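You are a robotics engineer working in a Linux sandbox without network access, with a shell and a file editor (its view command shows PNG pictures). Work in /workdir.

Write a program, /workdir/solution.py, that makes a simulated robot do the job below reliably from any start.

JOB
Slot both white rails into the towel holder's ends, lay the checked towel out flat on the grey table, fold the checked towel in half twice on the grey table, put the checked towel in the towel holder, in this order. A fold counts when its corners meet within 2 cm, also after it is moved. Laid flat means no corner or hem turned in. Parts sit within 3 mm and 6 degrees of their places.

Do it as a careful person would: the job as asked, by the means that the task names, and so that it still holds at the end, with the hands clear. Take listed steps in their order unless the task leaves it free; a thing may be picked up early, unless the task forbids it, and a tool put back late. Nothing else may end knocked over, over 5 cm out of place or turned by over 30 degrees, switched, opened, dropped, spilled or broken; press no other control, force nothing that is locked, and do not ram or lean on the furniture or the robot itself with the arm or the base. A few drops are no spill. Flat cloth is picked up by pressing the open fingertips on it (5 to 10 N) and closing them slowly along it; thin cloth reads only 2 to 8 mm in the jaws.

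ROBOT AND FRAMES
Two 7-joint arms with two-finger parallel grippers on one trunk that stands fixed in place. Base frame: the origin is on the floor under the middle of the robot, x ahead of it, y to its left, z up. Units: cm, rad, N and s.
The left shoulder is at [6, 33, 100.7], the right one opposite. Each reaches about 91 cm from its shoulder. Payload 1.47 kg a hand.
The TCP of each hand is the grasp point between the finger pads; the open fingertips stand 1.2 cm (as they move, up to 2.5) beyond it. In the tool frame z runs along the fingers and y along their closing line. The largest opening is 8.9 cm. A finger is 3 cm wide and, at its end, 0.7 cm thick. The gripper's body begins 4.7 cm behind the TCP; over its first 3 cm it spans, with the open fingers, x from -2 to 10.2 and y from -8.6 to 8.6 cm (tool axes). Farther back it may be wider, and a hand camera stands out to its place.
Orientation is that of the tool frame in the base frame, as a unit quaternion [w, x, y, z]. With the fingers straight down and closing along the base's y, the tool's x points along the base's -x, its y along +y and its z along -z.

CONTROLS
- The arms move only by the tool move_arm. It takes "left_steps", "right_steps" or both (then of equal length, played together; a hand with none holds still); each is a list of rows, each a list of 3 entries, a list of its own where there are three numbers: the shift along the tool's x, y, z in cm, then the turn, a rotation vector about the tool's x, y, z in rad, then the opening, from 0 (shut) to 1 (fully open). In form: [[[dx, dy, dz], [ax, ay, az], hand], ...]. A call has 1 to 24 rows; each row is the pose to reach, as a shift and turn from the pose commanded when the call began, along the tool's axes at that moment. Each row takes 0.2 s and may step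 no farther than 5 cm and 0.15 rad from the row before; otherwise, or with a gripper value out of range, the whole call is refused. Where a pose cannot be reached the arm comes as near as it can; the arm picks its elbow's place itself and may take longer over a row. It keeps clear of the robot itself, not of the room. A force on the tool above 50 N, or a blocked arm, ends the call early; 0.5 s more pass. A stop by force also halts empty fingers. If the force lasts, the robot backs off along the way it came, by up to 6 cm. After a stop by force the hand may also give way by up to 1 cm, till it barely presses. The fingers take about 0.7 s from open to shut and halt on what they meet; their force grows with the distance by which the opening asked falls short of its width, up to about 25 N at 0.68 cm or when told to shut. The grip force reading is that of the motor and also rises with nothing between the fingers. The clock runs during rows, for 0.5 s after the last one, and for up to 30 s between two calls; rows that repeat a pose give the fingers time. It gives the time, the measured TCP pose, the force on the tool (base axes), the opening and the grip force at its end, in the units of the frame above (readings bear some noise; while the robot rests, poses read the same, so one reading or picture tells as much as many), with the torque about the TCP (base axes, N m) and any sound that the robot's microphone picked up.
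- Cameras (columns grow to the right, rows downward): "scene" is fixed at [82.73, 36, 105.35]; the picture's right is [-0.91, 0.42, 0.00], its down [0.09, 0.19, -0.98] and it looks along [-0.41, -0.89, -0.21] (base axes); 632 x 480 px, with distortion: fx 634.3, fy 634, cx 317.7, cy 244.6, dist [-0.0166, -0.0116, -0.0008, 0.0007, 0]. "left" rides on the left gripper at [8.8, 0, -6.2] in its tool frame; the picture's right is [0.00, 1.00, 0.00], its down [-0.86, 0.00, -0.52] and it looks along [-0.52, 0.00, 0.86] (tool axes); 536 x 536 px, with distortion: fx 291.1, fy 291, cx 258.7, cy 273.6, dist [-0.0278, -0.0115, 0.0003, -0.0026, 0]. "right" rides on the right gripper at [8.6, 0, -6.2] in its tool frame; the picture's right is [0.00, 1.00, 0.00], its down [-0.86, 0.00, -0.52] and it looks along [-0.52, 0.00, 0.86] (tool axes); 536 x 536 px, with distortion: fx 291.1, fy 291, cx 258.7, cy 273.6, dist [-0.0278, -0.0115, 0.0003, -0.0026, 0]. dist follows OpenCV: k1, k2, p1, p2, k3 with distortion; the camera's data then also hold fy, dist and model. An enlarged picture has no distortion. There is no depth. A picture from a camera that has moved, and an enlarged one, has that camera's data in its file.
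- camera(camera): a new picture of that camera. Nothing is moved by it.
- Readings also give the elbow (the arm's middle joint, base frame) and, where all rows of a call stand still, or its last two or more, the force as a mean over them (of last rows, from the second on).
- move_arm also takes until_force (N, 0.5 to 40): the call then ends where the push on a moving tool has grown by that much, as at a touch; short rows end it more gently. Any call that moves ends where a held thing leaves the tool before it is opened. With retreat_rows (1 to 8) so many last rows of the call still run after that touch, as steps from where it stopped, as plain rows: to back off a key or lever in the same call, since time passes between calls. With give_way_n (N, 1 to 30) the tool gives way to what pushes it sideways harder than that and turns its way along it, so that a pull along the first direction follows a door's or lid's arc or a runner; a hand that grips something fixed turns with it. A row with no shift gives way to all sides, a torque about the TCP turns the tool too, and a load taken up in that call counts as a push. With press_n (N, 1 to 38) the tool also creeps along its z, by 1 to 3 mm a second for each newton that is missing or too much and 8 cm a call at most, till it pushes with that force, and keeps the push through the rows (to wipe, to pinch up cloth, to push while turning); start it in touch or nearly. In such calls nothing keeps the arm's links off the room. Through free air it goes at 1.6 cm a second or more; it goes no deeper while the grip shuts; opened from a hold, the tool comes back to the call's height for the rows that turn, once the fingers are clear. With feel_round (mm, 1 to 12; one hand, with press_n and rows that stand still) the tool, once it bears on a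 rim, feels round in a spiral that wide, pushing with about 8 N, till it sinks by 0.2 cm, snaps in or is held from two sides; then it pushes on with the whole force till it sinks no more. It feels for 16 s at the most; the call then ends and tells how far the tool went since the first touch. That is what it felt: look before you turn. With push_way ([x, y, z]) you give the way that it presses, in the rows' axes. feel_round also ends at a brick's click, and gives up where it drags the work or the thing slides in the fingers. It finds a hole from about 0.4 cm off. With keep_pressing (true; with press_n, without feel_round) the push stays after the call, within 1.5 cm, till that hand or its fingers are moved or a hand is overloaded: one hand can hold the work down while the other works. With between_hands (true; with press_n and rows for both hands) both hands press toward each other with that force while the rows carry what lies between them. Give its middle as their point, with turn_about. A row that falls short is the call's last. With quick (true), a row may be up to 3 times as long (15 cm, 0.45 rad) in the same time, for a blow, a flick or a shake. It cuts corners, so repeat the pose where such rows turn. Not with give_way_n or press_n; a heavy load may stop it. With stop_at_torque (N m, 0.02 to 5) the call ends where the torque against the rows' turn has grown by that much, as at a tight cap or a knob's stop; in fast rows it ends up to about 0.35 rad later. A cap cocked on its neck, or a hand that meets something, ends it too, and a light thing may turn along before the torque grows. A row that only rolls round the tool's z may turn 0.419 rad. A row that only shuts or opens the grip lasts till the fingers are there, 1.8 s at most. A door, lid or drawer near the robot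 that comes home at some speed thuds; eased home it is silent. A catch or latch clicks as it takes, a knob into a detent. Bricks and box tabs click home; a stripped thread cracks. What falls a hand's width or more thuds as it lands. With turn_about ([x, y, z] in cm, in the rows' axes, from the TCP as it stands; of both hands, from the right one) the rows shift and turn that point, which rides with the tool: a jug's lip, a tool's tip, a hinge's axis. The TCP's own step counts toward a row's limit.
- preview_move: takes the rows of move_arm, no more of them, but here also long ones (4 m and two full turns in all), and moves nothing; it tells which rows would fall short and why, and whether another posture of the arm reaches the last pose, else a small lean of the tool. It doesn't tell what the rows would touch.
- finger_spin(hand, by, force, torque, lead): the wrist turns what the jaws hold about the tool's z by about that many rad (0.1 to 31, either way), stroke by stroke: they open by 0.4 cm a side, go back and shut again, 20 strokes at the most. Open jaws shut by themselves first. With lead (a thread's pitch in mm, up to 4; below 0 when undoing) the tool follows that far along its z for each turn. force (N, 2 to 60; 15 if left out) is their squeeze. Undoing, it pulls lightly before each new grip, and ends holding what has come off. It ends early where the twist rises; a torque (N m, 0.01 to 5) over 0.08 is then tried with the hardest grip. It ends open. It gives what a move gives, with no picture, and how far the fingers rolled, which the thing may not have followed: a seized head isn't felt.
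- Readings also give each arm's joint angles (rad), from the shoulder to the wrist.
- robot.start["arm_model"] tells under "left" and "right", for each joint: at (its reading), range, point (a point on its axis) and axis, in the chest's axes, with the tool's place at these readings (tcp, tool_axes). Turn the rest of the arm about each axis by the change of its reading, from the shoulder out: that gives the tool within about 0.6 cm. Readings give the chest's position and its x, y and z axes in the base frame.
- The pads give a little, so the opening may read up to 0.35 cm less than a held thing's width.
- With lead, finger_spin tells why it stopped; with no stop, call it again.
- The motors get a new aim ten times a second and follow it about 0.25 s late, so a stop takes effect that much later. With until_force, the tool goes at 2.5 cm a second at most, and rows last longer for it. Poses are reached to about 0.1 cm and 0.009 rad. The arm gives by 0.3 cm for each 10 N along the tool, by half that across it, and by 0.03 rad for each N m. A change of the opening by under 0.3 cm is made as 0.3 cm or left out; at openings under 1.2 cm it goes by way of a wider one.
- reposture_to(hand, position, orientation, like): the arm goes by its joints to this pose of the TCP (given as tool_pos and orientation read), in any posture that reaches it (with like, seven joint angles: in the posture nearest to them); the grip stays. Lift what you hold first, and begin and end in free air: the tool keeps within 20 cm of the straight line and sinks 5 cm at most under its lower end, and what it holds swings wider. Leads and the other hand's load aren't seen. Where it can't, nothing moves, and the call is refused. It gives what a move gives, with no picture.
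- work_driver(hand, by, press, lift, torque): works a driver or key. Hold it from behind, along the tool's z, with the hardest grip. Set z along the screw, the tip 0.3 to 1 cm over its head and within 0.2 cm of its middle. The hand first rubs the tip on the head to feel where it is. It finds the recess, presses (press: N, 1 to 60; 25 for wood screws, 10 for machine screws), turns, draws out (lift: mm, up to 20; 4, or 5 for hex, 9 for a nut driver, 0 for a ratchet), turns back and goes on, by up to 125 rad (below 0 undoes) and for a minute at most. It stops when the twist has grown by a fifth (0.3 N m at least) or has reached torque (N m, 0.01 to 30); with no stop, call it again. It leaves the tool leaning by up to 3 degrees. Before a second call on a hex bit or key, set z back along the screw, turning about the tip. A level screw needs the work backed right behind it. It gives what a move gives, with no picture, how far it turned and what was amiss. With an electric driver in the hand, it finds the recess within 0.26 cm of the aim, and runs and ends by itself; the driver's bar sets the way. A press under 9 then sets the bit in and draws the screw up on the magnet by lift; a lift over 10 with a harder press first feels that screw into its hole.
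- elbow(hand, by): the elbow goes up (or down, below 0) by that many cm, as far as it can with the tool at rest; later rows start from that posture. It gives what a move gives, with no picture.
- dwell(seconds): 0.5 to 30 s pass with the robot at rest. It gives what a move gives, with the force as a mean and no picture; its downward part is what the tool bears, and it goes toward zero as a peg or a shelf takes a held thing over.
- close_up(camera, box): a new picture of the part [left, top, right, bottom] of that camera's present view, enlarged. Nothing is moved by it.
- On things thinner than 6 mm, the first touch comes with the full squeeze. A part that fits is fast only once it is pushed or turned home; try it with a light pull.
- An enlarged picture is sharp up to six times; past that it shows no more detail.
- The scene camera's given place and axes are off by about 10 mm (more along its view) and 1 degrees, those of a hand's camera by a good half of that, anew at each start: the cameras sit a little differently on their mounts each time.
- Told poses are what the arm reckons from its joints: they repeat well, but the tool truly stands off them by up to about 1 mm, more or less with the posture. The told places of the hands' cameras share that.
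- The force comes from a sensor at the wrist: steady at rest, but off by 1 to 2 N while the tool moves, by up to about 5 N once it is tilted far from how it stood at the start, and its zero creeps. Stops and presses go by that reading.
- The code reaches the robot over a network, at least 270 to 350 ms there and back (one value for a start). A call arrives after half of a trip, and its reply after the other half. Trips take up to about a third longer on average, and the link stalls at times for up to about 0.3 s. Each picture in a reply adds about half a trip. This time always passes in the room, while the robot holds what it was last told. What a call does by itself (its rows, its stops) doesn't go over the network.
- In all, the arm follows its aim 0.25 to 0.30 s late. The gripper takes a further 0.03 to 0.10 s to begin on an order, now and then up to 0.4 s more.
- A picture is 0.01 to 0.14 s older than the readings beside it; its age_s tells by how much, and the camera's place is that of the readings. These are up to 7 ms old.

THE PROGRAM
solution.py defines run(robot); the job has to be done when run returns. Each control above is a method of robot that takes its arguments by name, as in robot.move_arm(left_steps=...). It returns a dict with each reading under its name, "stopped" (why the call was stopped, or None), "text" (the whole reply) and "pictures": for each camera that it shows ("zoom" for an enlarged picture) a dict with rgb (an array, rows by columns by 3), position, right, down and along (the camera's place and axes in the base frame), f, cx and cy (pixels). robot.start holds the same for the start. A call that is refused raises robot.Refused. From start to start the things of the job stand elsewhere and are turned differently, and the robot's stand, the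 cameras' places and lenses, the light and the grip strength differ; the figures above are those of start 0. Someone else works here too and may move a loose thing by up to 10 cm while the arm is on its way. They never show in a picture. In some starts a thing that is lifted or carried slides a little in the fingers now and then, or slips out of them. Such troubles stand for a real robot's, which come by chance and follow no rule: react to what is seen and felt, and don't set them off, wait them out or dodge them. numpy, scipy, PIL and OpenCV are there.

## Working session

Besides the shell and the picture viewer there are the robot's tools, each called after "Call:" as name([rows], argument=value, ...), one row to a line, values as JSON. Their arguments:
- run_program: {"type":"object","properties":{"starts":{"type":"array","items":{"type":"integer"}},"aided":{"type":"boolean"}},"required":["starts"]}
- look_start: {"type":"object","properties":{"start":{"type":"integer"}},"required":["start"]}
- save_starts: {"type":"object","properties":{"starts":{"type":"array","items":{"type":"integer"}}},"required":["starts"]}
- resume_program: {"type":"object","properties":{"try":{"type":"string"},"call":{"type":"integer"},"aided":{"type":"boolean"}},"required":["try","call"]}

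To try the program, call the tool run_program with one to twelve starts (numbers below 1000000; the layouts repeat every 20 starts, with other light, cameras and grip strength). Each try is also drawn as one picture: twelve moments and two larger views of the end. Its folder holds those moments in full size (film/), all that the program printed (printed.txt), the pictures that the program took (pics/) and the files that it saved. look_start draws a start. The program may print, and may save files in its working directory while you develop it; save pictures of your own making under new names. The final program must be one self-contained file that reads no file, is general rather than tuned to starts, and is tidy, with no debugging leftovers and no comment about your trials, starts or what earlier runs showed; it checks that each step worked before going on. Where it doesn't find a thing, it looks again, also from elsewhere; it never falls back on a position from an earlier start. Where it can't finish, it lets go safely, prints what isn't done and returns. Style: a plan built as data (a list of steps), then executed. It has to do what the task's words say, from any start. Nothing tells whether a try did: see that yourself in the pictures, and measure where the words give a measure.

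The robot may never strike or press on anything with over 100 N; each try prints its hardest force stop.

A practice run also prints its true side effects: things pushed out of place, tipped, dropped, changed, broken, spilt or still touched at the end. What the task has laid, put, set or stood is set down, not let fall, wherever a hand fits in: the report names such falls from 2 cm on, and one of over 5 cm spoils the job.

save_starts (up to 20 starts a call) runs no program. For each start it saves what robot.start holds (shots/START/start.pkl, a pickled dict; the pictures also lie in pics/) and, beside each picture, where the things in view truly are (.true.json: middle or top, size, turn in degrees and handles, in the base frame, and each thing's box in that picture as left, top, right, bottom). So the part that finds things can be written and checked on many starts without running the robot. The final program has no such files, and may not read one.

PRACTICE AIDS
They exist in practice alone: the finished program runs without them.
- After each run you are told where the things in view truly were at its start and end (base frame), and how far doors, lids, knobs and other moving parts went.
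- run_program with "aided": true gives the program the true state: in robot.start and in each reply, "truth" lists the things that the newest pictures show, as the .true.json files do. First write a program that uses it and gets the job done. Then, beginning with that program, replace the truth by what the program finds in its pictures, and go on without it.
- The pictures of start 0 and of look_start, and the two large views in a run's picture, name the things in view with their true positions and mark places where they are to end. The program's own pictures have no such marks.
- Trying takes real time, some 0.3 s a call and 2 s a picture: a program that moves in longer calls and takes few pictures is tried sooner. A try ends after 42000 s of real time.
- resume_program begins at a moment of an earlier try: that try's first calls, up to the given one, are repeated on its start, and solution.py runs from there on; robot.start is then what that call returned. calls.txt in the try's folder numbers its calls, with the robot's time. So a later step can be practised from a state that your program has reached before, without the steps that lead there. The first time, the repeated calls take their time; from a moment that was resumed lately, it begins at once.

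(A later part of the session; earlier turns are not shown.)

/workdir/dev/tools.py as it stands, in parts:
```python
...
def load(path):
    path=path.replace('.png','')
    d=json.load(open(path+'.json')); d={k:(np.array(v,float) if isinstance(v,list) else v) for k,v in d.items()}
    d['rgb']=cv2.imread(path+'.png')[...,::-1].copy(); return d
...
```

```bash
cd /workdir; cat dev/base.py; cat dev/r1.py dev/log.py dev/build.sh dev/kit.py
```

```text
import math, time, pickle
import numpy as np, cv2
from scipy.spatial.transform import Rotation as Rot

DOWN = np.diag([-1.0, 1.0, -1.0])
def rz(a): return Rot.from_euler('z', a).as_matrix()
def down(yaw=0.0, lean=(0, 0)):
    # lean: the fingers point that many rad toward (x, y)
    return Rot.from_rotvec([lean[1], -lean[0], 0]).as_matrix() @ rz(yaw) @ DOWN

class Bot:
    def __init__(s, robot):
        s.r = robot; s.last = robot.start; s.n = 0
        s.grip = {h: min(1.0, s.last[h + '_gripper_width'] / 8.89) if s.last[h + '_gripper_width'] > 1.6 else 0.0 for h in ('left', 'right')}
    def pose(s, h):
        q = s.last[h + '_orientation']
        return np.array(s.last[h + '_tool_pos'], float), Rot.from_quat([q[1], q[2], q[3], q[0]]).as_matrix()
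    def call(s, name, **kw):
        t = time.time()
        out = getattr(s.r, name)(**kw)
        if 'left_tool_pos' in out or 'right_tool_pos' in out: s.last = {**s.last, **out}
        if out.get("stopped"): print("STOP", out["stopped"])
        return out
    def go(s, step=4.0, turn=0.12, hold=0, **tg):
        kw = {k: tg.pop(k) for k in list(tg) if k not in ('left', 'right')}
        n = 1; P = {}
        for h, (p, R, g) in tg.items():
            p0, R0 = s.pose(h)
            p = p0 if p is None else np.array(p, float); R = R0 if R is None else R
            rv = Rot.from_matrix(R0.T @ R).as_rotvec()
            P[h] = (p0, R0, p, rv, s.grip[h] if g is None else g)
            n = max(n, math.ceil(np.linalg.norm(p - p0) / step), math.ceil(np.linalg.norm(rv) / turn))
        us = [(i + 1) / n for i in range(n)] + [1.0] * hold
        for k in range(0, len(us), 24):
            rows = {}
            for h, (p0, R0, p, rv, g) in P.items():
                pc, Rc = s.pose(h)
                rows[h + '_steps'] = [[(Rc.T @ (p0 + u * (p - p0) - pc)).tolist(), Rot.from_matrix(Rc.T @ R0 @ Rot.from_rotvec(u * rv).as_matrix()).as_rotvec().tolist(), g] for u in us[k:k + 24]]
                s.grip[h] = g
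            out = s.call('move_arm', **rows, **kw)
            if out['stopped']: break
        for h in P: print('   ', h, s.last[h + '_tool_pos'], 'want', np.round(P[h][2], 2), 'F', s.last[h + '_wrist_force'], 'w', s.last[h + '_gripper_width'])
        return out
def thing(out, name):
    return [t for t in out['truth'] if t['name'] == name]
def project(pic, P):
    d = np.atleast_2d(P) - pic['position']
    z = d @ pic['along']; x = d @ pic['right'] / z; y = d @ pic['down'] / z
    if 'dist' in pic:
        k1, k2, p1, p2, k3 = pic['dist']; r2 = x * x + y * y; q = 1 + k1 * r2 + k2 * r2 ** 2 + k3 * r2 ** 3
        x, y = x * q + 2 * p1 * x * y + p2 * (r2 + 2 * x * x), y * q + p1 * (r2 + 2 * y * y) + 2 * p2 * x * y
    return np.stack([pic['f'] * x + pic['cx'], pic.get('fy', pic['f']) * y + pic['cy']], -1)
def zoom_at(b, cam, pic, P, half=45):
    u, v = project(pic, P)[0]; H, W = pic['rgb'].shape[:2]
    u = np.clip(u, half, W - half); v = np.clip(v, half, H - half)
    return b.call('close_up', camera=cam, box=[int(u - half), int(v - half), int(u + half), int(v + half)])
def towel(b, cam='scene'):
    o = b.call('camera', camera=cam)
    t = thing(o, 'checked towel'); print('    TOWEL', t and {k: t[0][k] for k in ('own_corners', 'lies_open', 'top_z')})
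    return t and t[0]
SH = {'left': np.array([6, 33, 100.7]), 'right': np.array([6, -33, 100.7])}
def wrist_dist(h, p, R):
    d = np.array(p) - 24.68 * R[:, 2] - SH[h]; a = d @ R[:, 2]
    return math.hypot(a, math.sqrt(max(d @ d - a * a, 0)) - 7.6)
def reach(h, p, yaw, extra=(0, 0), lim=62):
    u = (np.array(p) - SH[h])[:2]; u = u / np.linalg.norm(u)
    for a in np.arange(0, 1.8, 0.02):
        R = down(yaw, a * u + np.array(extra))
        if wrist_dist(h, p, R) < lim: break
    return R
def path(b, n, hold=0, kw={}, **f):
    # f[h](u) -> (p, R, g)
    us = [(i + 1) / n for i in range(n)] + [1.0] * hold
    for k in range(0, len(us), 24):
        rows = {}
        for h in f:
            pc, Rc = b.pose(h); rows[h + '_steps'] = []
            for u in us[k:k + 24]:
                p, R, g = f[h](u); g = b.grip[h] if g is None else g
                rows[h + '_steps'].append([(Rc.T @ (np.array(p) - pc)).tolist(), Rot.from_matrix(Rc.T @ R).as_rotvec().tolist(), float(g)])
            b.grip[h] = g
        out = b.call('move_arm', **rows, **kw)
        if out["stopped"] or "short" in out["text"]: print([l for l in out["text"].split("\n") if "short" in l or "stop" in l]); break
    for h in f:
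      if np.linalg.norm(f[h](1)[0] - np.array(b.last[h + '_tool_pos'])) > 0.5 or np.linalg.norm(b.last[h + '_wrist_force']) > 2.5: print('   ', h, b.last[h + '_tool_pos'], 'want', np.round(f[h](1)[0], 2), 'F', b.last[h + '_wrist_force'], 'w', b.last[h + '_gripper_width'])
def state(b, h):
    p, R = b.pose(h); z = R[:, 2]; a = math.acos(min(1, -z[2])); lean = z[:2] / max(1e-9, np.linalg.norm(z[:2])) * a
    Y = down(0, lean).T @ R; yaw = -math.atan2(Y[1, 0], Y[0, 0])
    az = math.atan2(*(p - SH[h])[1::-1]); yaw = az + (yaw - az) % (2 * math.pi)
    return p, yaw, lean
def mv(b, step=3.5, hold=0, kw={}, **tg):
    # tg[h] = (p, yaw, g[, extra lean]); leans by itself for reach
    f = {}; n = 1
    for h, t in tg.items():
        p0, y0, l0 = state(b, h); p1 = np.array(t[0], float); y1 = y0 if t[1] is None else t[1]
        az = math.atan2(*(p1 - SH[h])[1::-1]); y1 = az + (y1 - az) % (2 * math.pi)
        z = reach(h, p1, y1, t[3] if len(t) > 3 else (0, 0))[:, 2]; l1 = z[:2] / max(1e-9, np.linalg.norm(z[:2])) * math.acos(min(1, -z[2]))
        f[h] = lambda u, h=h, p0=p0, p1=p1, y0=y0, y1=y1, l0=l0, l1=l1, g=t[2]: (p0 + u * (p1 - p0), reach(h, p0 + u * (p1 - p0), y0 + u * (y1 - y0), l0 + u * (l1 - l0), 63.5), g)
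        m = max(1, math.ceil(np.linalg.norm(p1 - p0) / step))
        while True:
            Rs = [b.pose(h)[1]] + [f[h]((i + 1) / m)[1] for i in range(m)]
            if max(Rot.from_matrix(a.T @ c).magnitude() for a, c in zip(Rs, Rs[1:])) < 0.135 or m > 90: break
            m += 1
        n = max(n, m)
    path(b, n, hold, kw, **f)
def pinch(b, g=0.45, f=7, look=True, **tg):
    mv(b, **{h: ([k[0], k[1], 86], yaw, g) for h, (k, yaw) in tg.items()})
    if look:
        for h in tg: b.call('camera', camera=h)
    mv(b, **{h: ([k[0], k[1], 76.6], yaw, g) for h, (k, yaw) in tg.items()})
    rows = [[[0, 0, 0], [0, 0, 0], float(x)] for x in [g] + list(np.linspace(g, 0, 6))[1:]]
    o = b.call('move_arm', **{h + '_steps': rows for h in tg}, press_n=f)
    for h in tg:
        b.grip[h] = 0
        print('   pinch', h, o[h + '_tool_pos'], o[h + '_wrist_force'], o[h + '_gripper_width'], o[h + '_finger_force'], o['text'].split('t: ')[0])
def corners(b, cam='scene'):
    return np.array(towel(b, cam)['own_corners'])
PI = math.pi
def overhead(b, h, c, height=45, yaw=None):
    # camera straight over c, view centred
    yaw = (PI / 2 if h == 'right' else -PI / 2) if yaw is None else yaw
    tx = rz(yaw) @ [-1, 0, 0]
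    R = down(yaw, 0.27 * tx[:2])
    p = np.array([c[0], c[1], 74 + height]) - R @ [8.7, 0, -6.2]
    mv(b, step=4.5, **{h: (p, yaw, 1.0, 0.27 * tx[:2])})
    return corners(b, h)
def nrm(v): return np.array(v, float) / np.linalg.norm(v)
def pinch2(b, w=3.5, f=7, n=8, **tg):
    # tg[h] = (centre xy, yaw, shift xy while closing)
    g = w / 8.89
    mv(b, **{h: ([t[0][0], t[0][1], 84], t[1], g) for h, t in tg.items()})
    mv(b, **{h: ([t[0][0], t[0][1], 76.6], t[1], g) for h, t in tg.items()})
    rows = {}
    for h, t in tg.items():
        R = b.pose(h)[1]; s = R.T @ [t[2][0], t[2][1], 0]
        rows[h + '_steps'] = [[(s * u).tolist(), [0, 0, 0], float(g * (1 - u))] for u in [0] + list(np.linspace(0, 1, n + 1)[1:]) + [1, 1, 1]]
    o = b.call('move_arm', **rows, press_n=f)
    for h in tg:
        b.grip[h] = 0
        print('   pinch', h, o[h + '_tool_pos'], o[h + '_wrist_force'], o[h + '_gripper_width'], o[h + '_finger_force'], o['text'].split('t: ')[0])
def yaw_closing(d, near):
    # yaw whose closing line is d, nearest to near
    y = math.atan2(d[1], d[0]) - PI / 2
    return y + PI * round((near - y) / PI)
def jaws(b, h): b.call('close_up', camera=h, box=[140, 220, 380, 460])
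def fold_path(b, ends, yaws, height, n=24, lean=(0, 0)):
    f = {}
    for h, p1 in ends.items():
        p0 = b.pose(h)[0]; p1 = np.array(p1, float)
        def F(u, p0=p0, p1=p1, h=h):
            p = p0 + (p1 - p0) * (1 - math.cos(PI * u)) / 2 + [0, 0, height * math.sin(PI * u)]
            return p, reach(h, p, yaws[h], u * np.array(lean)), 0
        f[h] = F
    path(b, n, **f)
def u2(a): return np.array([math.cos(a), math.sin(a)])
def carry(b, c, ang, half, z, g=0, **k):
    # hands at c +- half along ang (left hand at +), cameras outward, closing across
    mv(b, left=([*(c + half * u2(ang)), z], ang + PI, g), right=([*(c - half * u2(ang)), z], ang, g), **k)
def crease_fold(b, A, B, drop, c_end, ang_end, way, w=5, inset=1.7, f=7):
    # A: right end of the crease, B: left end
    e = nrm(B - A); ang = math.atan2(e[1], e[0]); half = np.linalg.norm(B - A) / 2 - inset; c = (A + B) / 2
    carry(b, c, ang, half, 90, w / 8.89)
    pinch2(b, w=w, f=f, right=(c - half * e, ang, 0 * e), left=(c + half * e, ang + PI, 0 * e))
    top = 76.5 + drop - w / 2
    carry(b, c, ang, half, top + 2.5, step=2.5)
    d = way * u2(ang_end - PI / 2); L = drop - w / 2
    carry(b, c_end - (L + 3) * d, ang_end, half, top + 2.5, step=2, hold=4); corners(b)
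    carry(b, c_end - (L + 2) * d, ang_end, half, top, step=1.5)
    carry(b, c_end - 4 * d, ang_end, half, 78.5, step=1.5); carry(b, c_end, ang_end, half, 77.5, step=1); corners(b)
    carry(b, c_end, ang_end, half, 77.5, 0.3, hold=2); carry(b, c_end, ang_end, half, 90, 0.3)
class Pair:
    def __init__(s, b, c, ang, half, off):
        s.b, s.q, s.off = b, np.array([c[0], c[1], 76.6, ang, half]), off
    def at(s, h, q):
        p = np.array([*(q[:2] + (1 if h == 'left' else -1) * q[4] * u2(q[3])), q[2]])
        return p, q[3] + s.off[h]
    def to(s, c, z, ang=None, half=None, g=0, step=2.0, hold=0):
        q0 = s.q; q1 = np.array([c[0], c[1], z, q0[3] if ang is None else ang, q0[4] if half is None else half])
        n = max(1, math.ceil((np.linalg.norm((q1 - q0)[:3]) + abs(q1[3] - q0[3]) * q0[4]) / step), math.ceil(abs(q1[3] - q0[3]) / 0.1))
        def F(h):
            def f(u):
                p, y = s.at(h, q0 + u * (q1 - q0)); return p, reach(h, p, y), g
            return f
        path(s.b, n, hold, left=F('left'), right=F('right')); s.q = q1
def crease_fold(b, A, B, drop, c_end, ang_end, way, off, w=5, inset=1.7, f=7):
    e = nrm(B - A); ang = math.atan2(e[1], e[0]); half = np.linalg.norm(B - A) / 2 - inset; c = (A + B) / 2
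    mv(b, right=([*(c - (half + 6) * e), 92], ang + off['right'], w / 8.89), left=([*(c + (half + 6) * e), 92], ang + off['left'], w / 8.89))
    pinch2(b, w=w, f=f, right=(c - half * e, ang + off['right'], 0 * e), left=(c + half * e, ang + off['left'], 0 * e))
    P = Pair(b, c, ang, half, off)
    top = 76.5 + drop - w / 2
    P.to(c, top + 2.5, step=2.5)
    d = way * u2(ang_end - PI / 2); L = drop - w / 2
    P.to(c_end - (L + 9) * d, top + 2.5, ang_end, hold=4); corners(b)
    P.to(c_end - (L - 2) * d, top - 3, step=2); corners(b)
    P.to(c_end - 3 * d, 78.5, step=2); P.to(c_end, 77.5, step=1); corners(b)
    P.to(c_end, 77.5, g=0.3, hold=2); P.to(c_end, 90, g=0.3, step=4)
def squeeze(b, hands, w, f, n, tail=3, pre=2):
    ws = [w] * pre + list(np.linspace(w, 1.4, n + 1)[1:]) + [0] * tail
    rows = {h + '_steps': [[[0, 0, 0], [0, 0, 0], float(x / 8.89)] for x in ws] for h in hands}
    o = b.call('move_arm', **rows, press_n=f)
    for h in hands: b.grip[h] = 0
    return {h: (o[h + '_gripper_width'], o[h + '_finger_force'], o[h + '_tool_pos'][2], o[h + '_wrist_force'][2]) for h in hands}
def spread(b, hands, w, f, n):
    ws = [0] * 2 + list(np.linspace(1.4, w, n)) + [w]
    rows = {h + '_steps': [[[0, 0, 0], [0, 0, 0], float(x / 8.89)] for x in ws] for h in hands}
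    o = b.call('move_arm', **rows, press_n=f)
    for h in hands: b.grip[h] = w / 8.89
def grab(b, w=5, f=7, n=5, **tg):
    g = w / 8.89
    mv(b, hold=1, **{h: ([t[0][0], t[0][1], 81], t[1], g) for h, t in tg.items()})
    mv(b, **{h: ([t[0][0], t[0][1], 76.9 - 0.015 * w * w], t[1], g) for h, t in tg.items()})
    r = squeeze(b, list(tg), w, f, n); print('   grab', r); return r
def crease_fold(b, A, B, drop, c_end, ang_end, way, off, w=5, inset=2.0, f=7):
    e = nrm(B - A); ang = math.atan2(e[1], e[0]); half = np.linalg.norm(B - A) / 2 - inset; c = (A + B) / 2
    mv(b, right=([*(c - (half + 6) * e), 92], ang + off['right'], w / 8.89), left=([*(c + (half + 6) * e), 92], ang + off['left'], w / 8.89))
    grab(b, w=w, f=f, right=(c - half * e, ang + off['right']), left=(c + half * e, ang + off['left']))
    P = Pair(b, c, ang, half, off)
    top = 76.5 + drop - w / 2
    P.to(c, top + 2.5, step=2.5); print(b.last['left_gripper_width'], b.last['right_gripper_width'])
    d = way * u2(ang_end - PI / 2); L = drop - w / 2
    P.to(c_end - (L + 9) * d, top + 2.5, ang_end, hold=4); corners(b)
    P.to(c_end - (L - 2) * d, top - 3, step=2); corners(b)
    P.to(c_end - 3 * d, 78.5, step=2); P.to(c_end, 77.5, step=1); corners(b)
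    P.to(c_end, 77.5, g=0.3, hold=2); P.to(c_end, 90, g=0.3, step=4)
def wf(b, tag=''): print('   ', tag, 't', b.last['t'], [(b.last[h + '_gripper_width'], b.last[h + '_finger_force']) for h in ('right', 'left')])
def crease_fold(b, A, B, drop, c_end, ang_end, way, off, w=5, inset=2.0, f=7, n=5):
    e = nrm(B - A); ang = math.atan2(e[1], e[0]); half = np.linalg.norm(B - A) / 2 - inset; c = (A + B) / 2
    mv(b, right=([*(c - (half + 6) * e), 92], ang + off['right'], w / 8.89), left=([*(c + (half + 6) * e), 92], ang + off['left'], w / 8.89))
    grab(b, w=w, f=f, n=n, right=(c - half * e, ang + off['right']), left=(c + half * e, ang + off['left'])); wf(b); jaws(b, 'left')
    P = Pair(b, c, ang, half, off)
    top = 76.5 + drop - min(w / 2, 2.5)
    P.to(c, 80); wf(b); jaws(b, 'left')
    P.to(c, 86); wf(b); jaws(b, 'left'); corners(b)
    P.to(c, top + 4.5, step=2.5); wf(b); corners(b)
    d = way * u2(ang_end - PI / 2); L = drop - 2.5
    P.to(c_end - (L + 9) * d, top + 4.5, ang_end, hold=4); corners(b); wf(b)
    P.to(c_end - (L + 7) * d, top + 2)
    P.to(c_end - (L - 2) * d, top - 3, step=2); corners(b)
    P.to(c_end - 3 * d, 78.5, step=2); P.to(c_end, 77.5, step=1); corners(b)
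    P.to(c_end, 77.5, g=0.3, hold=2); P.to(c_end, 90, g=0.3, step=4)
def rel(C):
    C = np.array(C); D = [np.linalg.norm(C[i] - C[j]) for i, j in ((0, 3), (1, 2), (0, 1), (3, 2), (0, 2), (1, 3))]
    print('    REL', np.round(C - C.mean(0), 1).tolist(), np.round(D, 1)); return C
def scoop(b, h, edge, inward, yaw, depth=5.5, gap=1.5, tilt=0.06, f=7, n=10, keep=1.0):
    # inner finger stays at edge + depth*inward, outer one scrapes in
    inward = nrm(inward); w = depth + gap; g = w / 8.89
    c = np.array(edge) + (depth - w / 2) * inward
    lean = tilt * inward      # fingers point inward -> outer finger is lower
    mv(b, hold=1, **{h: ([*c, 82], yaw, g, lean)})
    mv(b, step=2, **{h: ([*c, 77.2 - 0.015 * w * w], yaw, g, lean)})
    b.call('move_arm', **{h + '_steps': [[[0, 0, 0], [0, 0, 0], g]] * 4}, press_n=f); print('   pressed', b.last[h + '_tool_pos'], b.last[h + '_wrist_force'], b.last[h + '_torque']); jaws(b, h)
    R = b.pose(h)[1]; ws = list(np.linspace(w, 1.4, n + 1)[1:]) + [0] * 3
    rows = [[(R.T @ [*(inward * keep * (w - max(x, 0.8)) / 2), 0.015 * (w * w - x * x)]).tolist(), [0, 0, 0], float(x / 8.89)] for x in ws]
    b.call('move_arm', **{h + '_steps': rows}, press_n=f); b.grip[h] = 0
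    print('   scoop', b.last[h + '_tool_pos'], b.last[h + '_wrist_force']); wf(b)
def unscoop(b, h, inward, w=7, f=3, n=6, tilt=0.0):
    inward = nrm(inward); R = b.pose(h)[1]; ws = list(np.linspace(1.5, w, n)) + [w]
    rows = [[(R.T @ [*(-inward * (x - 0.8) / 2), -0.015 * x * x * 0.6]).tolist(), [0, 0, 0], float(x / 8.89)] for x in ws]
    b.call('move_arm', **{h + '_steps': rows}); b.grip[h] = w / 8.89
def run(robot):
    arms = Arms(robot); eye = Eye(arms); work = HolderWork(arms, eye)
    arms.go({'left': Aim([28, 38, 108], PI, FULL_GAP), 'right': eye.aim_at([50, -48, 74], 55, PI / 2)})
    for k in range(3):
        try:
            if not eye.mount.any(): work.calibrate()
            work.inspect()
            if not work.empty_ends or not work.loose: break
            work.slot_rail()
        except Trouble as t:
            log('TROUBLE', repr(t), arms.readings['t'], arms.width('right'))
    log('END', work.empty_ends, len(work.loose), arms.readings['t'])
import pickle
LOG = open('log.txt', 'w')
np.set_printoptions(precision=2, suppress=True, linewidth=250, legacy='1.25')
def _r(a): return round(a, 2) if isinstance(a, float) else [_r(b) for b in a] if isinstance(a, (list, tuple)) else a
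def log(*a): print(*map(_r, a), file=LOG, flush=True)
_N = [0]
def _plain(o):
    if isinstance(o, (list, tuple)): return [_plain(b) for b in o]
    if isinstance(o, (View, Body)): return dict(o.__dict__, _class=type(o).__name__)
    return o
def dump(name, o):
    _N[0] += 1; pickle.dump(_plain(o), open(f'dump_{_N[0]:02d}_{name}.pkl', 'wb'))
#!/bin/bash
# build.sh [dev files appended] | final
cd /workdir
if [ "$1" == final ]; then cat src/*.py | grep -v -E '^\s*(log|dump)\(' > solution.py; else cat src/*.py dev/log.py $@ > solution.py; fi
python3 -c "import ast;ast.parse(open('solution.py').read())"; date
import os, sys, glob, json, pickle, importlib.util, types, time
sys.path.insert(0, '/workdir/dev')
import numpy as np, cv2
from tools import load
from mont import mont
from lay import things
S = types.ModuleType('S'); sys.modules['S'] = S
exec(compile(''.join(open(f).read() for f in sorted(glob.glob('/workdir/src/*.py'))), 'src', 'exec'), S.__dict__)
def sdir(s): return f'/workdir/runs/023_start{s}' if s < 9 else f'/workdir/runs/024_start{s}'
def views(d, mount=None, cam='right'):
    mount = np.zeros(6) if mount is None else mount
    return [S.View(load(f), mount) for f in sorted(glob.glob(d + f'/pics/*_{cam}.png')) if '/000_' not in f]
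np.set_printoptions(precision=2, suppress=True, linewidth=170)
def _r(a): return round(float(a), 2) if isinstance(a, float) else [_r(b) for b in a] if isinstance(a, (list, tuple)) else a
S.log = lambda *a: print(*map(_r, a)); S.dump = lambda *a: None
def undump(f):
    def un(o):
        if isinstance(o, list): return [un(b) for b in o]
        if isinstance(o, dict) and '_class' in o:
            x = object.__new__(getattr(S, o.pop('_class'))); x.__dict__.update(o); return x
        return o
    return un(pickle.load(open(f, 'rb')))
```

```bash
cd /workdir; for f in e6 e7 e8 e9 e10 e11 e12; do echo "#### $f"; cat dev/$f.py; done; ls runs
```

```text
#### e6
def run(robot):
    b = Bot(robot)
    C = corners(b, 'right')[:, :2]
    e = nrm(C[2] - C[3]); n = np.array([-e[1], e[0]])
    Y = dict(right=yaw_closing(n, PI / 2), left=yaw_closing(n, 1.5 * PI))
    mv(b, right=([55, -20, 95], Y['right'], 0.5), left=([52, 18, 95], Y['left'], 0.5))
    pinch2(b, w=4.0, right=(C[3] + 1.5 * e + 3.0 * n, Y['right'], 2 * n), left=(C[2] - 1.5 * e + 2.2 * n, Y['left'], 2 * n))
    corners(b); jaws(b, 'right'); jaws(b, 'left')
    P = {h: b.pose(h)[0] for h in Y}
    fold_path(b, {h: P[h] + np.append(n * 27, 1.5) for h in Y}, Y, 13)
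    corners(b); jaws(b, 'right'); jaws(b, 'left')
    mv(b, hold=2, **{h: (b.pose(h)[0], Y[h], 0.3) for h in Y})
    corners(b); jaws(b, 'right'); jaws(b, 'left')
    mv(b, step=1, **{h: (b.pose(h)[0] + np.append(n * 5, -1), Y[h], 0.3) for h in Y})
    corners(b); jaws(b, 'right'); jaws(b, 'left')
    mv(b, **{h: (b.pose(h)[0] + [0, 0, 12], Y[h], 0.4) for h in Y})
    mv(b, left=([30, 30, 105], None, 0.4))
    C = overhead(b, 'right', [38, -3], 35)[:, :2]
#### e7
def run(robot):
    b = Bot(robot)
    C = corners(b, 'right')[:, :2]
    mv(b, right=([46, -20, 100], PI / 2, 0.6))
    crease_fold(b, (C[0] + C[3]) / 2, (C[1] + C[2]) / 2, 23.2, np.array([38, -12.]), PI * 0.75, -1, dict(left=0, right=0))
    mv(b, left=([30, 30, 105], None, 0.4))
    C = overhead(b, 'right', [45, -3], 35)[:, :2]
    A, B = (C[0] + C[3]) / 2, (C[1] + C[2]) / 2
    e = nrm(B - A); n = np.array([e[1], -e[0]]); m = (A + B) / 2
    mv(b, right=([33, -20, 100], PI * 1.25, 0.6))
    crease_fold(b, m - 23 * n, m, 16.6, np.array([38, -8.]), PI * 0.5, -1, dict(left=PI, right=PI))
    mv(b, left=([30, 30, 105], None, 0.4))
    C = overhead(b, 'right', [45, -8], 30)[:, :2]
#### e8
def run(robot):
    b = Bot(robot)
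    C = corners(b, 'right')[:, :2]
    mv(b, right=([30, -35, 105], PI, 0.6))
    first = True
    for w, f, n in [(5, 7, 6), (7, 7, 8), (5, 12, 6), (7, 12, 8), (5, 4, 6), (7, 7, 16), (5, 7, 2), (5, 7, 14), (7, 10, 3), (6, 10, 8)]:
        A, B = (C[0] + C[3]) / 2, (C[1] + C[2]) / 2
        e = nrm(B - A); nn = np.array([e[1], -e[0]]); m = (A + B) / 2 - 2.3 * nn
        y = yaw_closing(e, 1.25 * PI)
        if first: mv(b, left=([*m, 90], y, w / 8.89)); first = False
        mv(b, left=([*m, 80], y, w / 8.89), hold=1); mv(b, left=([*m, 76.8 - 0.015 * w * w], y, w / 8.89))
        r = squeeze(b, ['left'], w, f, n)
        mv(b, left=([*m, 80], y, 0), hold=2); print('RESULT', w, f, n, r, b.last['left_gripper_width'], b.last['left_finger_force'])
        jaws(b, 'left')
        mv(b, left=([*m, 77], y, 0)); spread(b, ['left'], w, 4, 4)
        mv(b, left=([*m, 80], y, w / 8.89))
        C = corners(b)[:, :2]
#### e9
def run(robot):
    b = Bot(robot)
    C = corners(b, 'right')[:, :2]
    A, B = (C[0] + C[3]) / 2, (C[1] + C[2]) / 2
    e = nrm(B - A); n = np.array([e[1], -e[0]]); m = (A + B) / 2
    mv(b, right=([33, -20, 100], PI * 1.25, 0.6))
    crease_fold(b, m - 23 * n, m, 16.6, np.array([38, -8.]), PI * 0.5, -1, dict(left=PI, right=PI), w=8, n=8)
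    mv(b, left=([30, 30, 105], None, 0.4))
    C = overhead(b, 'right', [45, -8], 30)[:, :2]
#### e10
def run(robot):
    b = Bot(robot)
    rel(corners(b, 'right'))
    y = PI
    mv(b, right=([44, 0, 90], y, 1))
    scoop(b, 'right', [44, 3.0], [0, -1], y); rel(corners(b)); jaws(b, 'right')
    c = b.pose('right')[0][:2]
    mv(b, right=([*(c + [0, -4]), 86], y, 0), step=2, hold=2); wf(b); rel(corners(b)); jaws(b, 'right')
    mv(b, right=([*(c + [0, -16]), 101], y, 0), step=2, hold=4); wf(b); rel(corners(b)); jaws(b, 'right')
#### e11
def run(robot):
    b = Bot(robot)
    y = PI; x = 44
    mv(b, right=([x, -19, 96], y, 0), step=2)
    mv(b, right=([x, -12, 91], y, 0), step=2); rel(corners(b))
    mv(b, right=([x, -3, 81], y, 0), step=2); rel(corners(b))
    mv(b, right=([x, 1, 77.3], y, 0), step=1.5); rel(corners(b)); print(b.last['right_wrist_force'])
    unscoop(b, 'right', [0, -1], 8); rel(corners(b)); jaws(b, 'right')
    p = b.pose('right')[0]
    mv(b, right=([*p[:2], 86], y, 8 / 8.89)); rel(corners(b))
    rel(overhead(b, 'right', [44, -5], 30))
#### e12
def run(robot):
    b = Bot(robot)
    C = corners(b, 'right')[:, :2]
    mv(b, right=([30, -35, 105], PI, 0.6))
    first = True
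    for w, f, n, inset in [(8, 7, 1, 2.0), (8, 3, 8, 2.0), (8, 12, 4, 2.0), (8, 20, 2, 2.0), (8, 7, 20, 2.0), (8, 7, 8, 2.0), (8, 7, 4, 4.0)]:
        A, B = (C[0] + C[3]) / 2, (C[1] + C[2]) / 2
        e = nrm(B - A); nn = np.array([e[1], -e[0]]); m = (A + B) / 2 - inset * nn
        y = yaw_closing(e, 1.25 * PI)
        if first: mv(b, left=([*m, 90], y, w / 8.89)); first = False
        mv(b, left=([*m, 80], y, w / 8.89), hold=1); mv(b, left=([*m, 76.8 - 0.015 * w * w], y, w / 8.89))
        t = b.last['t']; r = squeeze(b, ['left'], w, f, n); t = b.last['t'] - t
        D = corners(b)[:, :2]
        print('RESULT', w, f, n, inset, r, 't', round(t, 1), 'lower', ((D - C) @ e)[[0, 1]].round(1), 'upper', ((D - C) @ e)[[3, 2]].round(1))
        spread(b, ['left'], w, f, n)
        mv(b, left=([*m, 80], y, w / 8.89))
        C = corners(b)[:, :2]
002_start1
003_start0
004_start0
005_start4
006_start4
007_start4
008_start4
009_start4
010_start4
011_start4
012_start4
013_start4
014_start4
015_start4
016_start4
017_start4
018_start4
019_start4
020_start4
021_start4
022_start4
023_start0
023_start1
023_start2
023_start3
023_start4
023_start5
023_start6
023_start7
023_start8
023_start9
024_start10
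024_start11
024_start12
024_start13
024_start14
024_start15
024_start16
024_start17
024_start18
024_start19
024_start9
025_start10
025_start12
025_start2
025_start4
026_start10
026_start12
026_start2
026_start4
027_start20
027_start21
027_start22
027_start23
027_start25
027_start26
027_start27
027_start28
027_start30
027_start31
027_start33
027_start35
028_start2
028_start20
028_start22
028_start23
028_start44
028_start49
029_start22
```

```bash
cd /workdir; for f in e1 e2 e3 e4 e5; do echo "#### $f"; cat dev/$f.py; done; cat dev/lay.py dev/mont.py dev/tools.py dev/last.sh; python3 - <<'E'
import json,glob
d=json.load(open(glob.glob('/workdir/shots/0/pics/*scene*.true.json')[0]))
print(json.dumps(d)[:3000])
E
```

```text
#### e1
import os
def run(robot):
    print(os.getcwd(), os.listdir('.'))
    b = Bot(robot)
    print(robot.start.keys())
    tr = robot.start['truth']; print(tr)
    H = [t for t in tr if t['name'] == 'towel holder' and 'centre' in t][0]
    c = np.array(H['centre'])
    o = b.go(right=([c[0], c[1], 100], down(0), 1.0))
    print(o['text']); print(o.keys())
    o = b.go(right=([c[0]+14, c[1], 88], down(0), 1.0))
    o = b.call('camera', camera='right'); print(o['text']); print(o.keys())
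    o = b.go(right=([c[0]+16, c[1]+8, 84], down(0), 1.0))
    o = b.call('close_up', camera='right', box=[168, 100, 368, 300]); print(o['text']); print({k: v for k, v in o['pictures']['zoom'].items() if k != 'rgb'}, o['pictures']['zoom']['rgb'].shape)
    o = b.go(right=([c[0]-14, c[1], 90], down(0), 1.0))
    o = b.call('close_up', camera='scene', box=[140, 250, 420, 400])
    o = b.call('dwell', seconds=2)
    print(o['text'])
#### e2
def pinch(b, h, k, R, g=0.5, f=7):
    b.go(**{h: ([k[0], k[1], 88], R, g)})
    b.call('camera', camera=h)
    b.go(**{h: ([k[0], k[1], 77], R, g)})
    rows = [[[0, 0, 0], [0, 0, 0], float(x)] for x in [g] * 8 + list(np.linspace(g, 0, 8))]
    o = b.call('move_arm', **{h + '_steps': rows}, press_n=f); b.grip[h] = 0
    print('   pinch', o[h + '_tool_pos'], o[h + '_wrist_force'], o[h + '_gripper_width'], o[h + '_finger_force'], o['text'].split('t: ')[0])
def run(robot):
    b = Bot(robot)
    b.go(right=([30, -55, 105], down(0), 1.0))
    T = thing(robot.start, 'checked towel')[0]
    k = np.array(T['own_corners'][2]) + [-1.8, -1.8, 0]
    pinch(b, 'left', k, down(0))
    b.call('camera', camera='left')
    b.go(left=([k[0] - 5, k[1], 95], down(0), 0), step=2)
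    towel(b); towel(b, 'left')
    b.go(left=([46, -3, 115], down(0, (0.3, -0.3)), 0), step=3)
    towel(b)
    b.go(left=([46, -3, 138], down(0, (0.8, -0.8)), 0), step=3)
    b.call('dwell', seconds=2)
    towel(b); towel(b, 'left')
    R = Rot.from_rotvec([1.0, 0, 0]).as_matrix() @ down(math.pi / 2)
    b.go(right=([42, -45, 105], R, 1.0))
    towel(b, 'right')
#### e3
def run(robot):
    b = Bot(robot)
    mv(b, right=([40, -42, 105], PI / 2, 0.45), left=([42, -10, 130], None, 0))
    mv(b, left=([48, 18, 100], None, 0), step=2.5)
    mv(b, right=([42, -22, 100], PI / 2, 0.45))
    C = corners(b, 'right')
    d = C[2, :2] - C[0, :2]; d /= np.linalg.norm(d)
    pinch(b, right=(C[0, :2] + 2.5 * d, PI / 2))
    b.call('camera', camera='right')
    mv(b, right=([52, -28, 108], PI / 2, 0), left=([52, 18, 108], None, 0))
    C = corners(b)
    mv(b, right=([52, -30, 108], PI / 2, 0), left=([52, 20, 108], None, 0), hold=4)
    C = corners(b)
    mv(b, right=([52, -30, 101], PI / 2, 0), left=([52, 20, 101], None, 0))
    mv(b, right=([36, -30, 86], PI / 2, 0), left=([36, 20, 86], None, 0), step=2)
    C = corners(b); b.call('camera', camera='right'); b.call('camera', camera='left')
#### e4
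def run(robot):
    b = Bot(robot)
    mv(b, right=([33, -16, 79], None, 0))
    mv(b, right=([33, -16, 79], None, 0.5), hold=2)
    mv(b, right=([33, -18, 92], None, 0.5))
    mv(b, right=([50, -3, 95], None, 0.5))
    C = corners(b, 'right')
    d = np.array([-1.0, 0.0])
    pinch(b, right=(C[3, :2] + 2.5 * d, PI / 2))
    mv(b, right=([50, -6, 100], PI / 2, 0), left=([50, 16, 100], -PI / 2 + 2 * PI if 0 else None, 0))
    mv(b, right=([56, -15, 126], PI / 2, 0), left=([56, 9, 126], None, 0))
    C = corners(b)
    mv(b, right=([68, -16.3, 124], PI / 2, 0), left=([68, 10.3, 124], None, 0), hold=5)
    C = corners(b)
    mv(b, right=([68, -16.3, 120], PI / 2, 0), left=([68, 10.3, 120], None, 0))
    mv(b, right=([27, -16.3, 79], PI / 2, 0), left=([27, 10.3, 79], None, 0), step=2.5)
    C = corners(b); b.call('camera', camera='right'); b.call('camera', camera='left')
    mv(b, right=([25, -16.3, 77.2], PI / 2, 0), left=([25, 10.3, 77.2], None, 0), step=1)
    mv(b, right=([25, -16.3, 77.2], PI / 2, 0.5), left=([25, 10.3, 77.2], None, 0.5), hold=3)
    mv(b, right=([25, -16.3, 90], PI / 2, 0.5), left=([25, 10.3, 90], None, 0.5))
    mv(b, left=([30, 30, 105], None, 0.5))
    overhead(b, 'right', [47, -3])
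#### e5
def run(robot):
    b = Bot(robot)
    C = corners(b, 'right')[:, :2]
    e = nrm(C[1] - C[0]); n = np.array([-e[1], e[0]])
    y = yaw_closing(e, PI)
    mv(b, right=([55, -20, 95], y, 0.4), left=([52, 18, 95], y, 0.4))
    pinch2(b, right=(C[0] + 2.3 * e + 1.2 * n, y, 1.75 * e), left=(C[1] - 2.3 * e + 1.2 * n, y, -1.75 * e))
    b.call('camera', camera='right'); b.call('camera', camera='left')
    d = np.linalg.norm(b.pose('left')[0] - b.pose('right')[0]) / 2
    def both(x, z, g=0, dd=0, **k): mv(b, right=([x, -3 - d - dd, z], PI, g), left=([x, -3 + d + dd, z], PI, g), **k)
    both(55, 100); both(50, 123); both(70, 123, hold=3)
    corners(b)
    both(70, 119); both(30, 79, step=2.5); both(27, 77.2, step=1)
    corners(b); b.call('camera', camera='right')
    both(27, 77.2, 0.4, 1.75, step=0.4)
    both(27, 90, 0.4, 1.75)
    mv(b, left=([30, 30, 105], None, 0.4))
    C = overhead(b, 'right', [47, -3])[:, :2]
    # first fold, far corners to near corners
    e = nrm(C[2] - C[3]); n = np.array([-e[1], e[0]])
    y = yaw_closing(e, PI)
    mv(b, right=([55, -20, 95], y, 0.4), left=([52, 18, 95], y, 0.4))
    pinch2(b, right=(C[3] + 2.3 * e + 1.2 * n, y, 1.75 * e), left=(C[2] - 2.3 * e + 1.2 * n, y, -1.75 * e))
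    e2 = nrm(C[1] - C[0]); n2 = np.array([e2[1], -e2[0]])
    f = {}
    for h, q in (('right', C[0] + 4.05 * e2 + 1.2 * n2), ('left', C[1] - 4.05 * e2 + 1.2 * n2)):
        p0 = b.pose(h)[0]; p1 = np.array([q[0], q[1], 77.4])
        def F(u, p0=p0, p1=p1, h=h):
            p = p0 + (p1 - p0) * (1 - math.cos(PI * u)) / 2 + [0, 0, 15 * math.sin(PI * u)]
            return p, reach(h, p, y), 0
        f[h] = F
    path(b, 24, **f)
    corners(b); b.call('camera', camera='right')
    mv(b, step=0.4, right=(f['right'](1)[0] - 1.75 * np.append(e2, 0), y, 0.4), left=(f['left'](1)[0] + 1.75 * np.append(e2, 0), y, 0.4))
    mv(b, **{h: (b.pose(h)[0] + [0, 0, 12], y, 0.4) for h in f})
    mv(b, left=([30, 30, 105], None, 0.4))
    C = overhead(b, 'right', [38, -3], 35)[:, :2]
import json,glob,numpy as np,cv2,math
def things(s):
    T={}
    for f in sorted(glob.glob(f'/workdir/shots/{s}/pics/*.true.json')):
        for t in json.load(open(f))['things']:
            k=t['name']+('_top' if 'top' in t else '')
            if k=='white rail': k+=str(t['centre'])
            T[k]=t
    return T
def rect(c,sz,yaw):
    a=math.radians(yaw); R=np.array([[math.cos(a),-math.sin(a)],[math.sin(a),math.cos(a)]])
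    return np.array(c[:2])+np.array([[1,1],[1,-1],[-1,-1],[-1,1]])*np.array(sz[:2])/2@R.T
if __name__=='__main__':
    ims=[]
    for s in range(20):
        T=things(s); im=np.full((230,340,3),255,np.uint8)
        px=lambda P:np.int32(np.stack([(70-np.atleast_2d(P)[:,1])*2,(115-np.atleast_2d(P)[:,0])*2],-1))
        for k,t in T.items():
            if 'size' in t: cv2.polylines(im,[px(rect(t.get('centre',t.get('top')),t['size'],t['yaw']))],True,(0,0,0) if 'table' in k else (0,80,160) if 'holder' in k else (200,100,0),1)
            elif 'corners' in t: cv2.polylines(im,[px(np.array(t['corners']))],True,(0,200,200),1)
        for y in (33,-33): cv2.circle(im,tuple(px([6,y])[0].tolist()),3,(0,0,255),-1); cv2.circle(im,tuple(px([6,y])[0].tolist()),144,(200,200,255),1)
        cv2.putText(im,str(s),(3,14),0,.5,(0,0,255)); ims.append(im)
        print(s,[ (k,t.get('centre',t.get('top')),t.get('yaw')) for k,t in T.items() if 'rail' not in k and 'shirt' not in k and k!='towel holder_top'])
    cv2.imwrite('/workdir/tmp/m.png',np.vstack([np.hstack(ims[r:r+4]) for r in range(0,20,4)]))
import sys, cv2, numpy as np, os
def mont(files, out, cols=3, h=536, label=True):
    ims=[]
    for f in files:
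        im = cv2.imread(f) if isinstance(f,str) else f
        s=h/im.shape[0]; im=cv2.resize(im,None,fx=s,fy=s,interpolation=cv2.INTER_AREA if s<1 else cv2.INTER_CUBIC)
        if label and isinstance(f,str): cv2.putText(im,os.path.basename(f)[:-4],(4,16),0,0.5,(0,0,255),1,cv2.LINE_AA)
        ims.append(im)
    W=max(i.shape[1] for i in ims)
    ims=[cv2.copyMakeBorder(i[:h],0,h-min(h,i.shape[0]),0,W-i.shape[1],0) for i in ims]
    cols=min(cols,len(ims))
    while len(ims)%cols: ims.append(ims[0]*0)
    cv2.imwrite(out,np.vstack([np.hstack(ims[r:r+cols]) for r in range(0,len(ims),cols)]))
if __name__=='__main__':
    mont(sys.argv[4:], sys.argv[1], int(sys.argv[2]), int(sys.argv[3]))
import json, cv2, numpy as np, math
def load(path):
    path=path.replace('.png','')
    d=json.load(open(path+'.json')); d={k:(np.array(v,float) if isinstance(v,list) else v) for k,v in d.items()}
    d['rgb']=cv2.imread(path+'.png')[...,::-1].copy(); return d
def ray(pic,uv):
    uv=np.atleast_2d(np.array(uv,float))
    K=np.array([[pic['f'],0,pic['cx']],[0,pic.get('fy',pic['f']),pic['cy']],[0,0,1]])
    n=cv2.undistortPoints(uv.reshape(-1,1,2),K,np.array(pic.get('dist',np.zeros(5)),float)).reshape(-1,2)
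    return n[:,:1]*pic['right']+n[:,1:]*pic['down']+pic['along']
def plane(pic,uv,z):
    r=ray(pic,uv); return pic['position']+r*((z-pic['position'][2])/r[:,2])[:,None]
#!/bin/bash
# usage: last.sh N cols height [exclude]
d=$(ls -d /workdir/runs/*/ | tail -1)
python3 /workdir/dev/mont.py /workdir/tmp/m.png $2 $3 $(ls $d/pics/*.png | grep -v -E "${4:-zzzz}" | tail -$1); date
{"time_s": 0.0, "things": [{"name": "towel holder", "centre": [51.0, -52.3, 76.5], "size": [23.0, 34.0, 5.0], "yaw": -93.0, "tilt": 0, "foot_top_z": [74.0, 79.0], "box": [142, 277, 404, 380]}, {"name": "white rail", "centre": [51.2, -48.7, 76.9], "size": [21.2, 1.4, 4.2], "yaw": -3.0, "tilt": 0, "foot_top_z": [74.8, 79.0], "box": [200, 303, 342, 336]}, {"name": "white rail", "centre": [50.8, -55.9, 76.9], "size": [21.2, 1.4, 4.2], "yaw": -3.0, "tilt": 0, "foot_top_z": [74.8, 79.0], "box": [191, 291, 324, 333]}, {"name": "checked towel", "centre": [56.0, -15.2, 76.3], "corners": [[52.2, -7.1, 74.5], [45.1, -21.4, 74.3], [66.9, -18.4, 78.8], [69.2, -6.7, 74.1]], "top_z": 80.1, "own_corners": [[46.2, -16.8, 74.1], [52.9, -24.6, 74.9], [69.2, -6.7, 74.1], [50.2, -18.6, 78.7]], "lies_open": 0.18, "box": [222, 378, 445, 490]}, {"name": "grey table", "top": [68.5, -28.0, 74.0], "size": [139.0, 78.0], "yaw": 90.0}, {"name": "laundry tub", "centre": [60.1, 22.3, 78.2], "size": [20.0, 32.0, 8.5], "yaw": -87.0, "tilt": 0, "foot_top_z": [74.0, 82.5]}]}
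```

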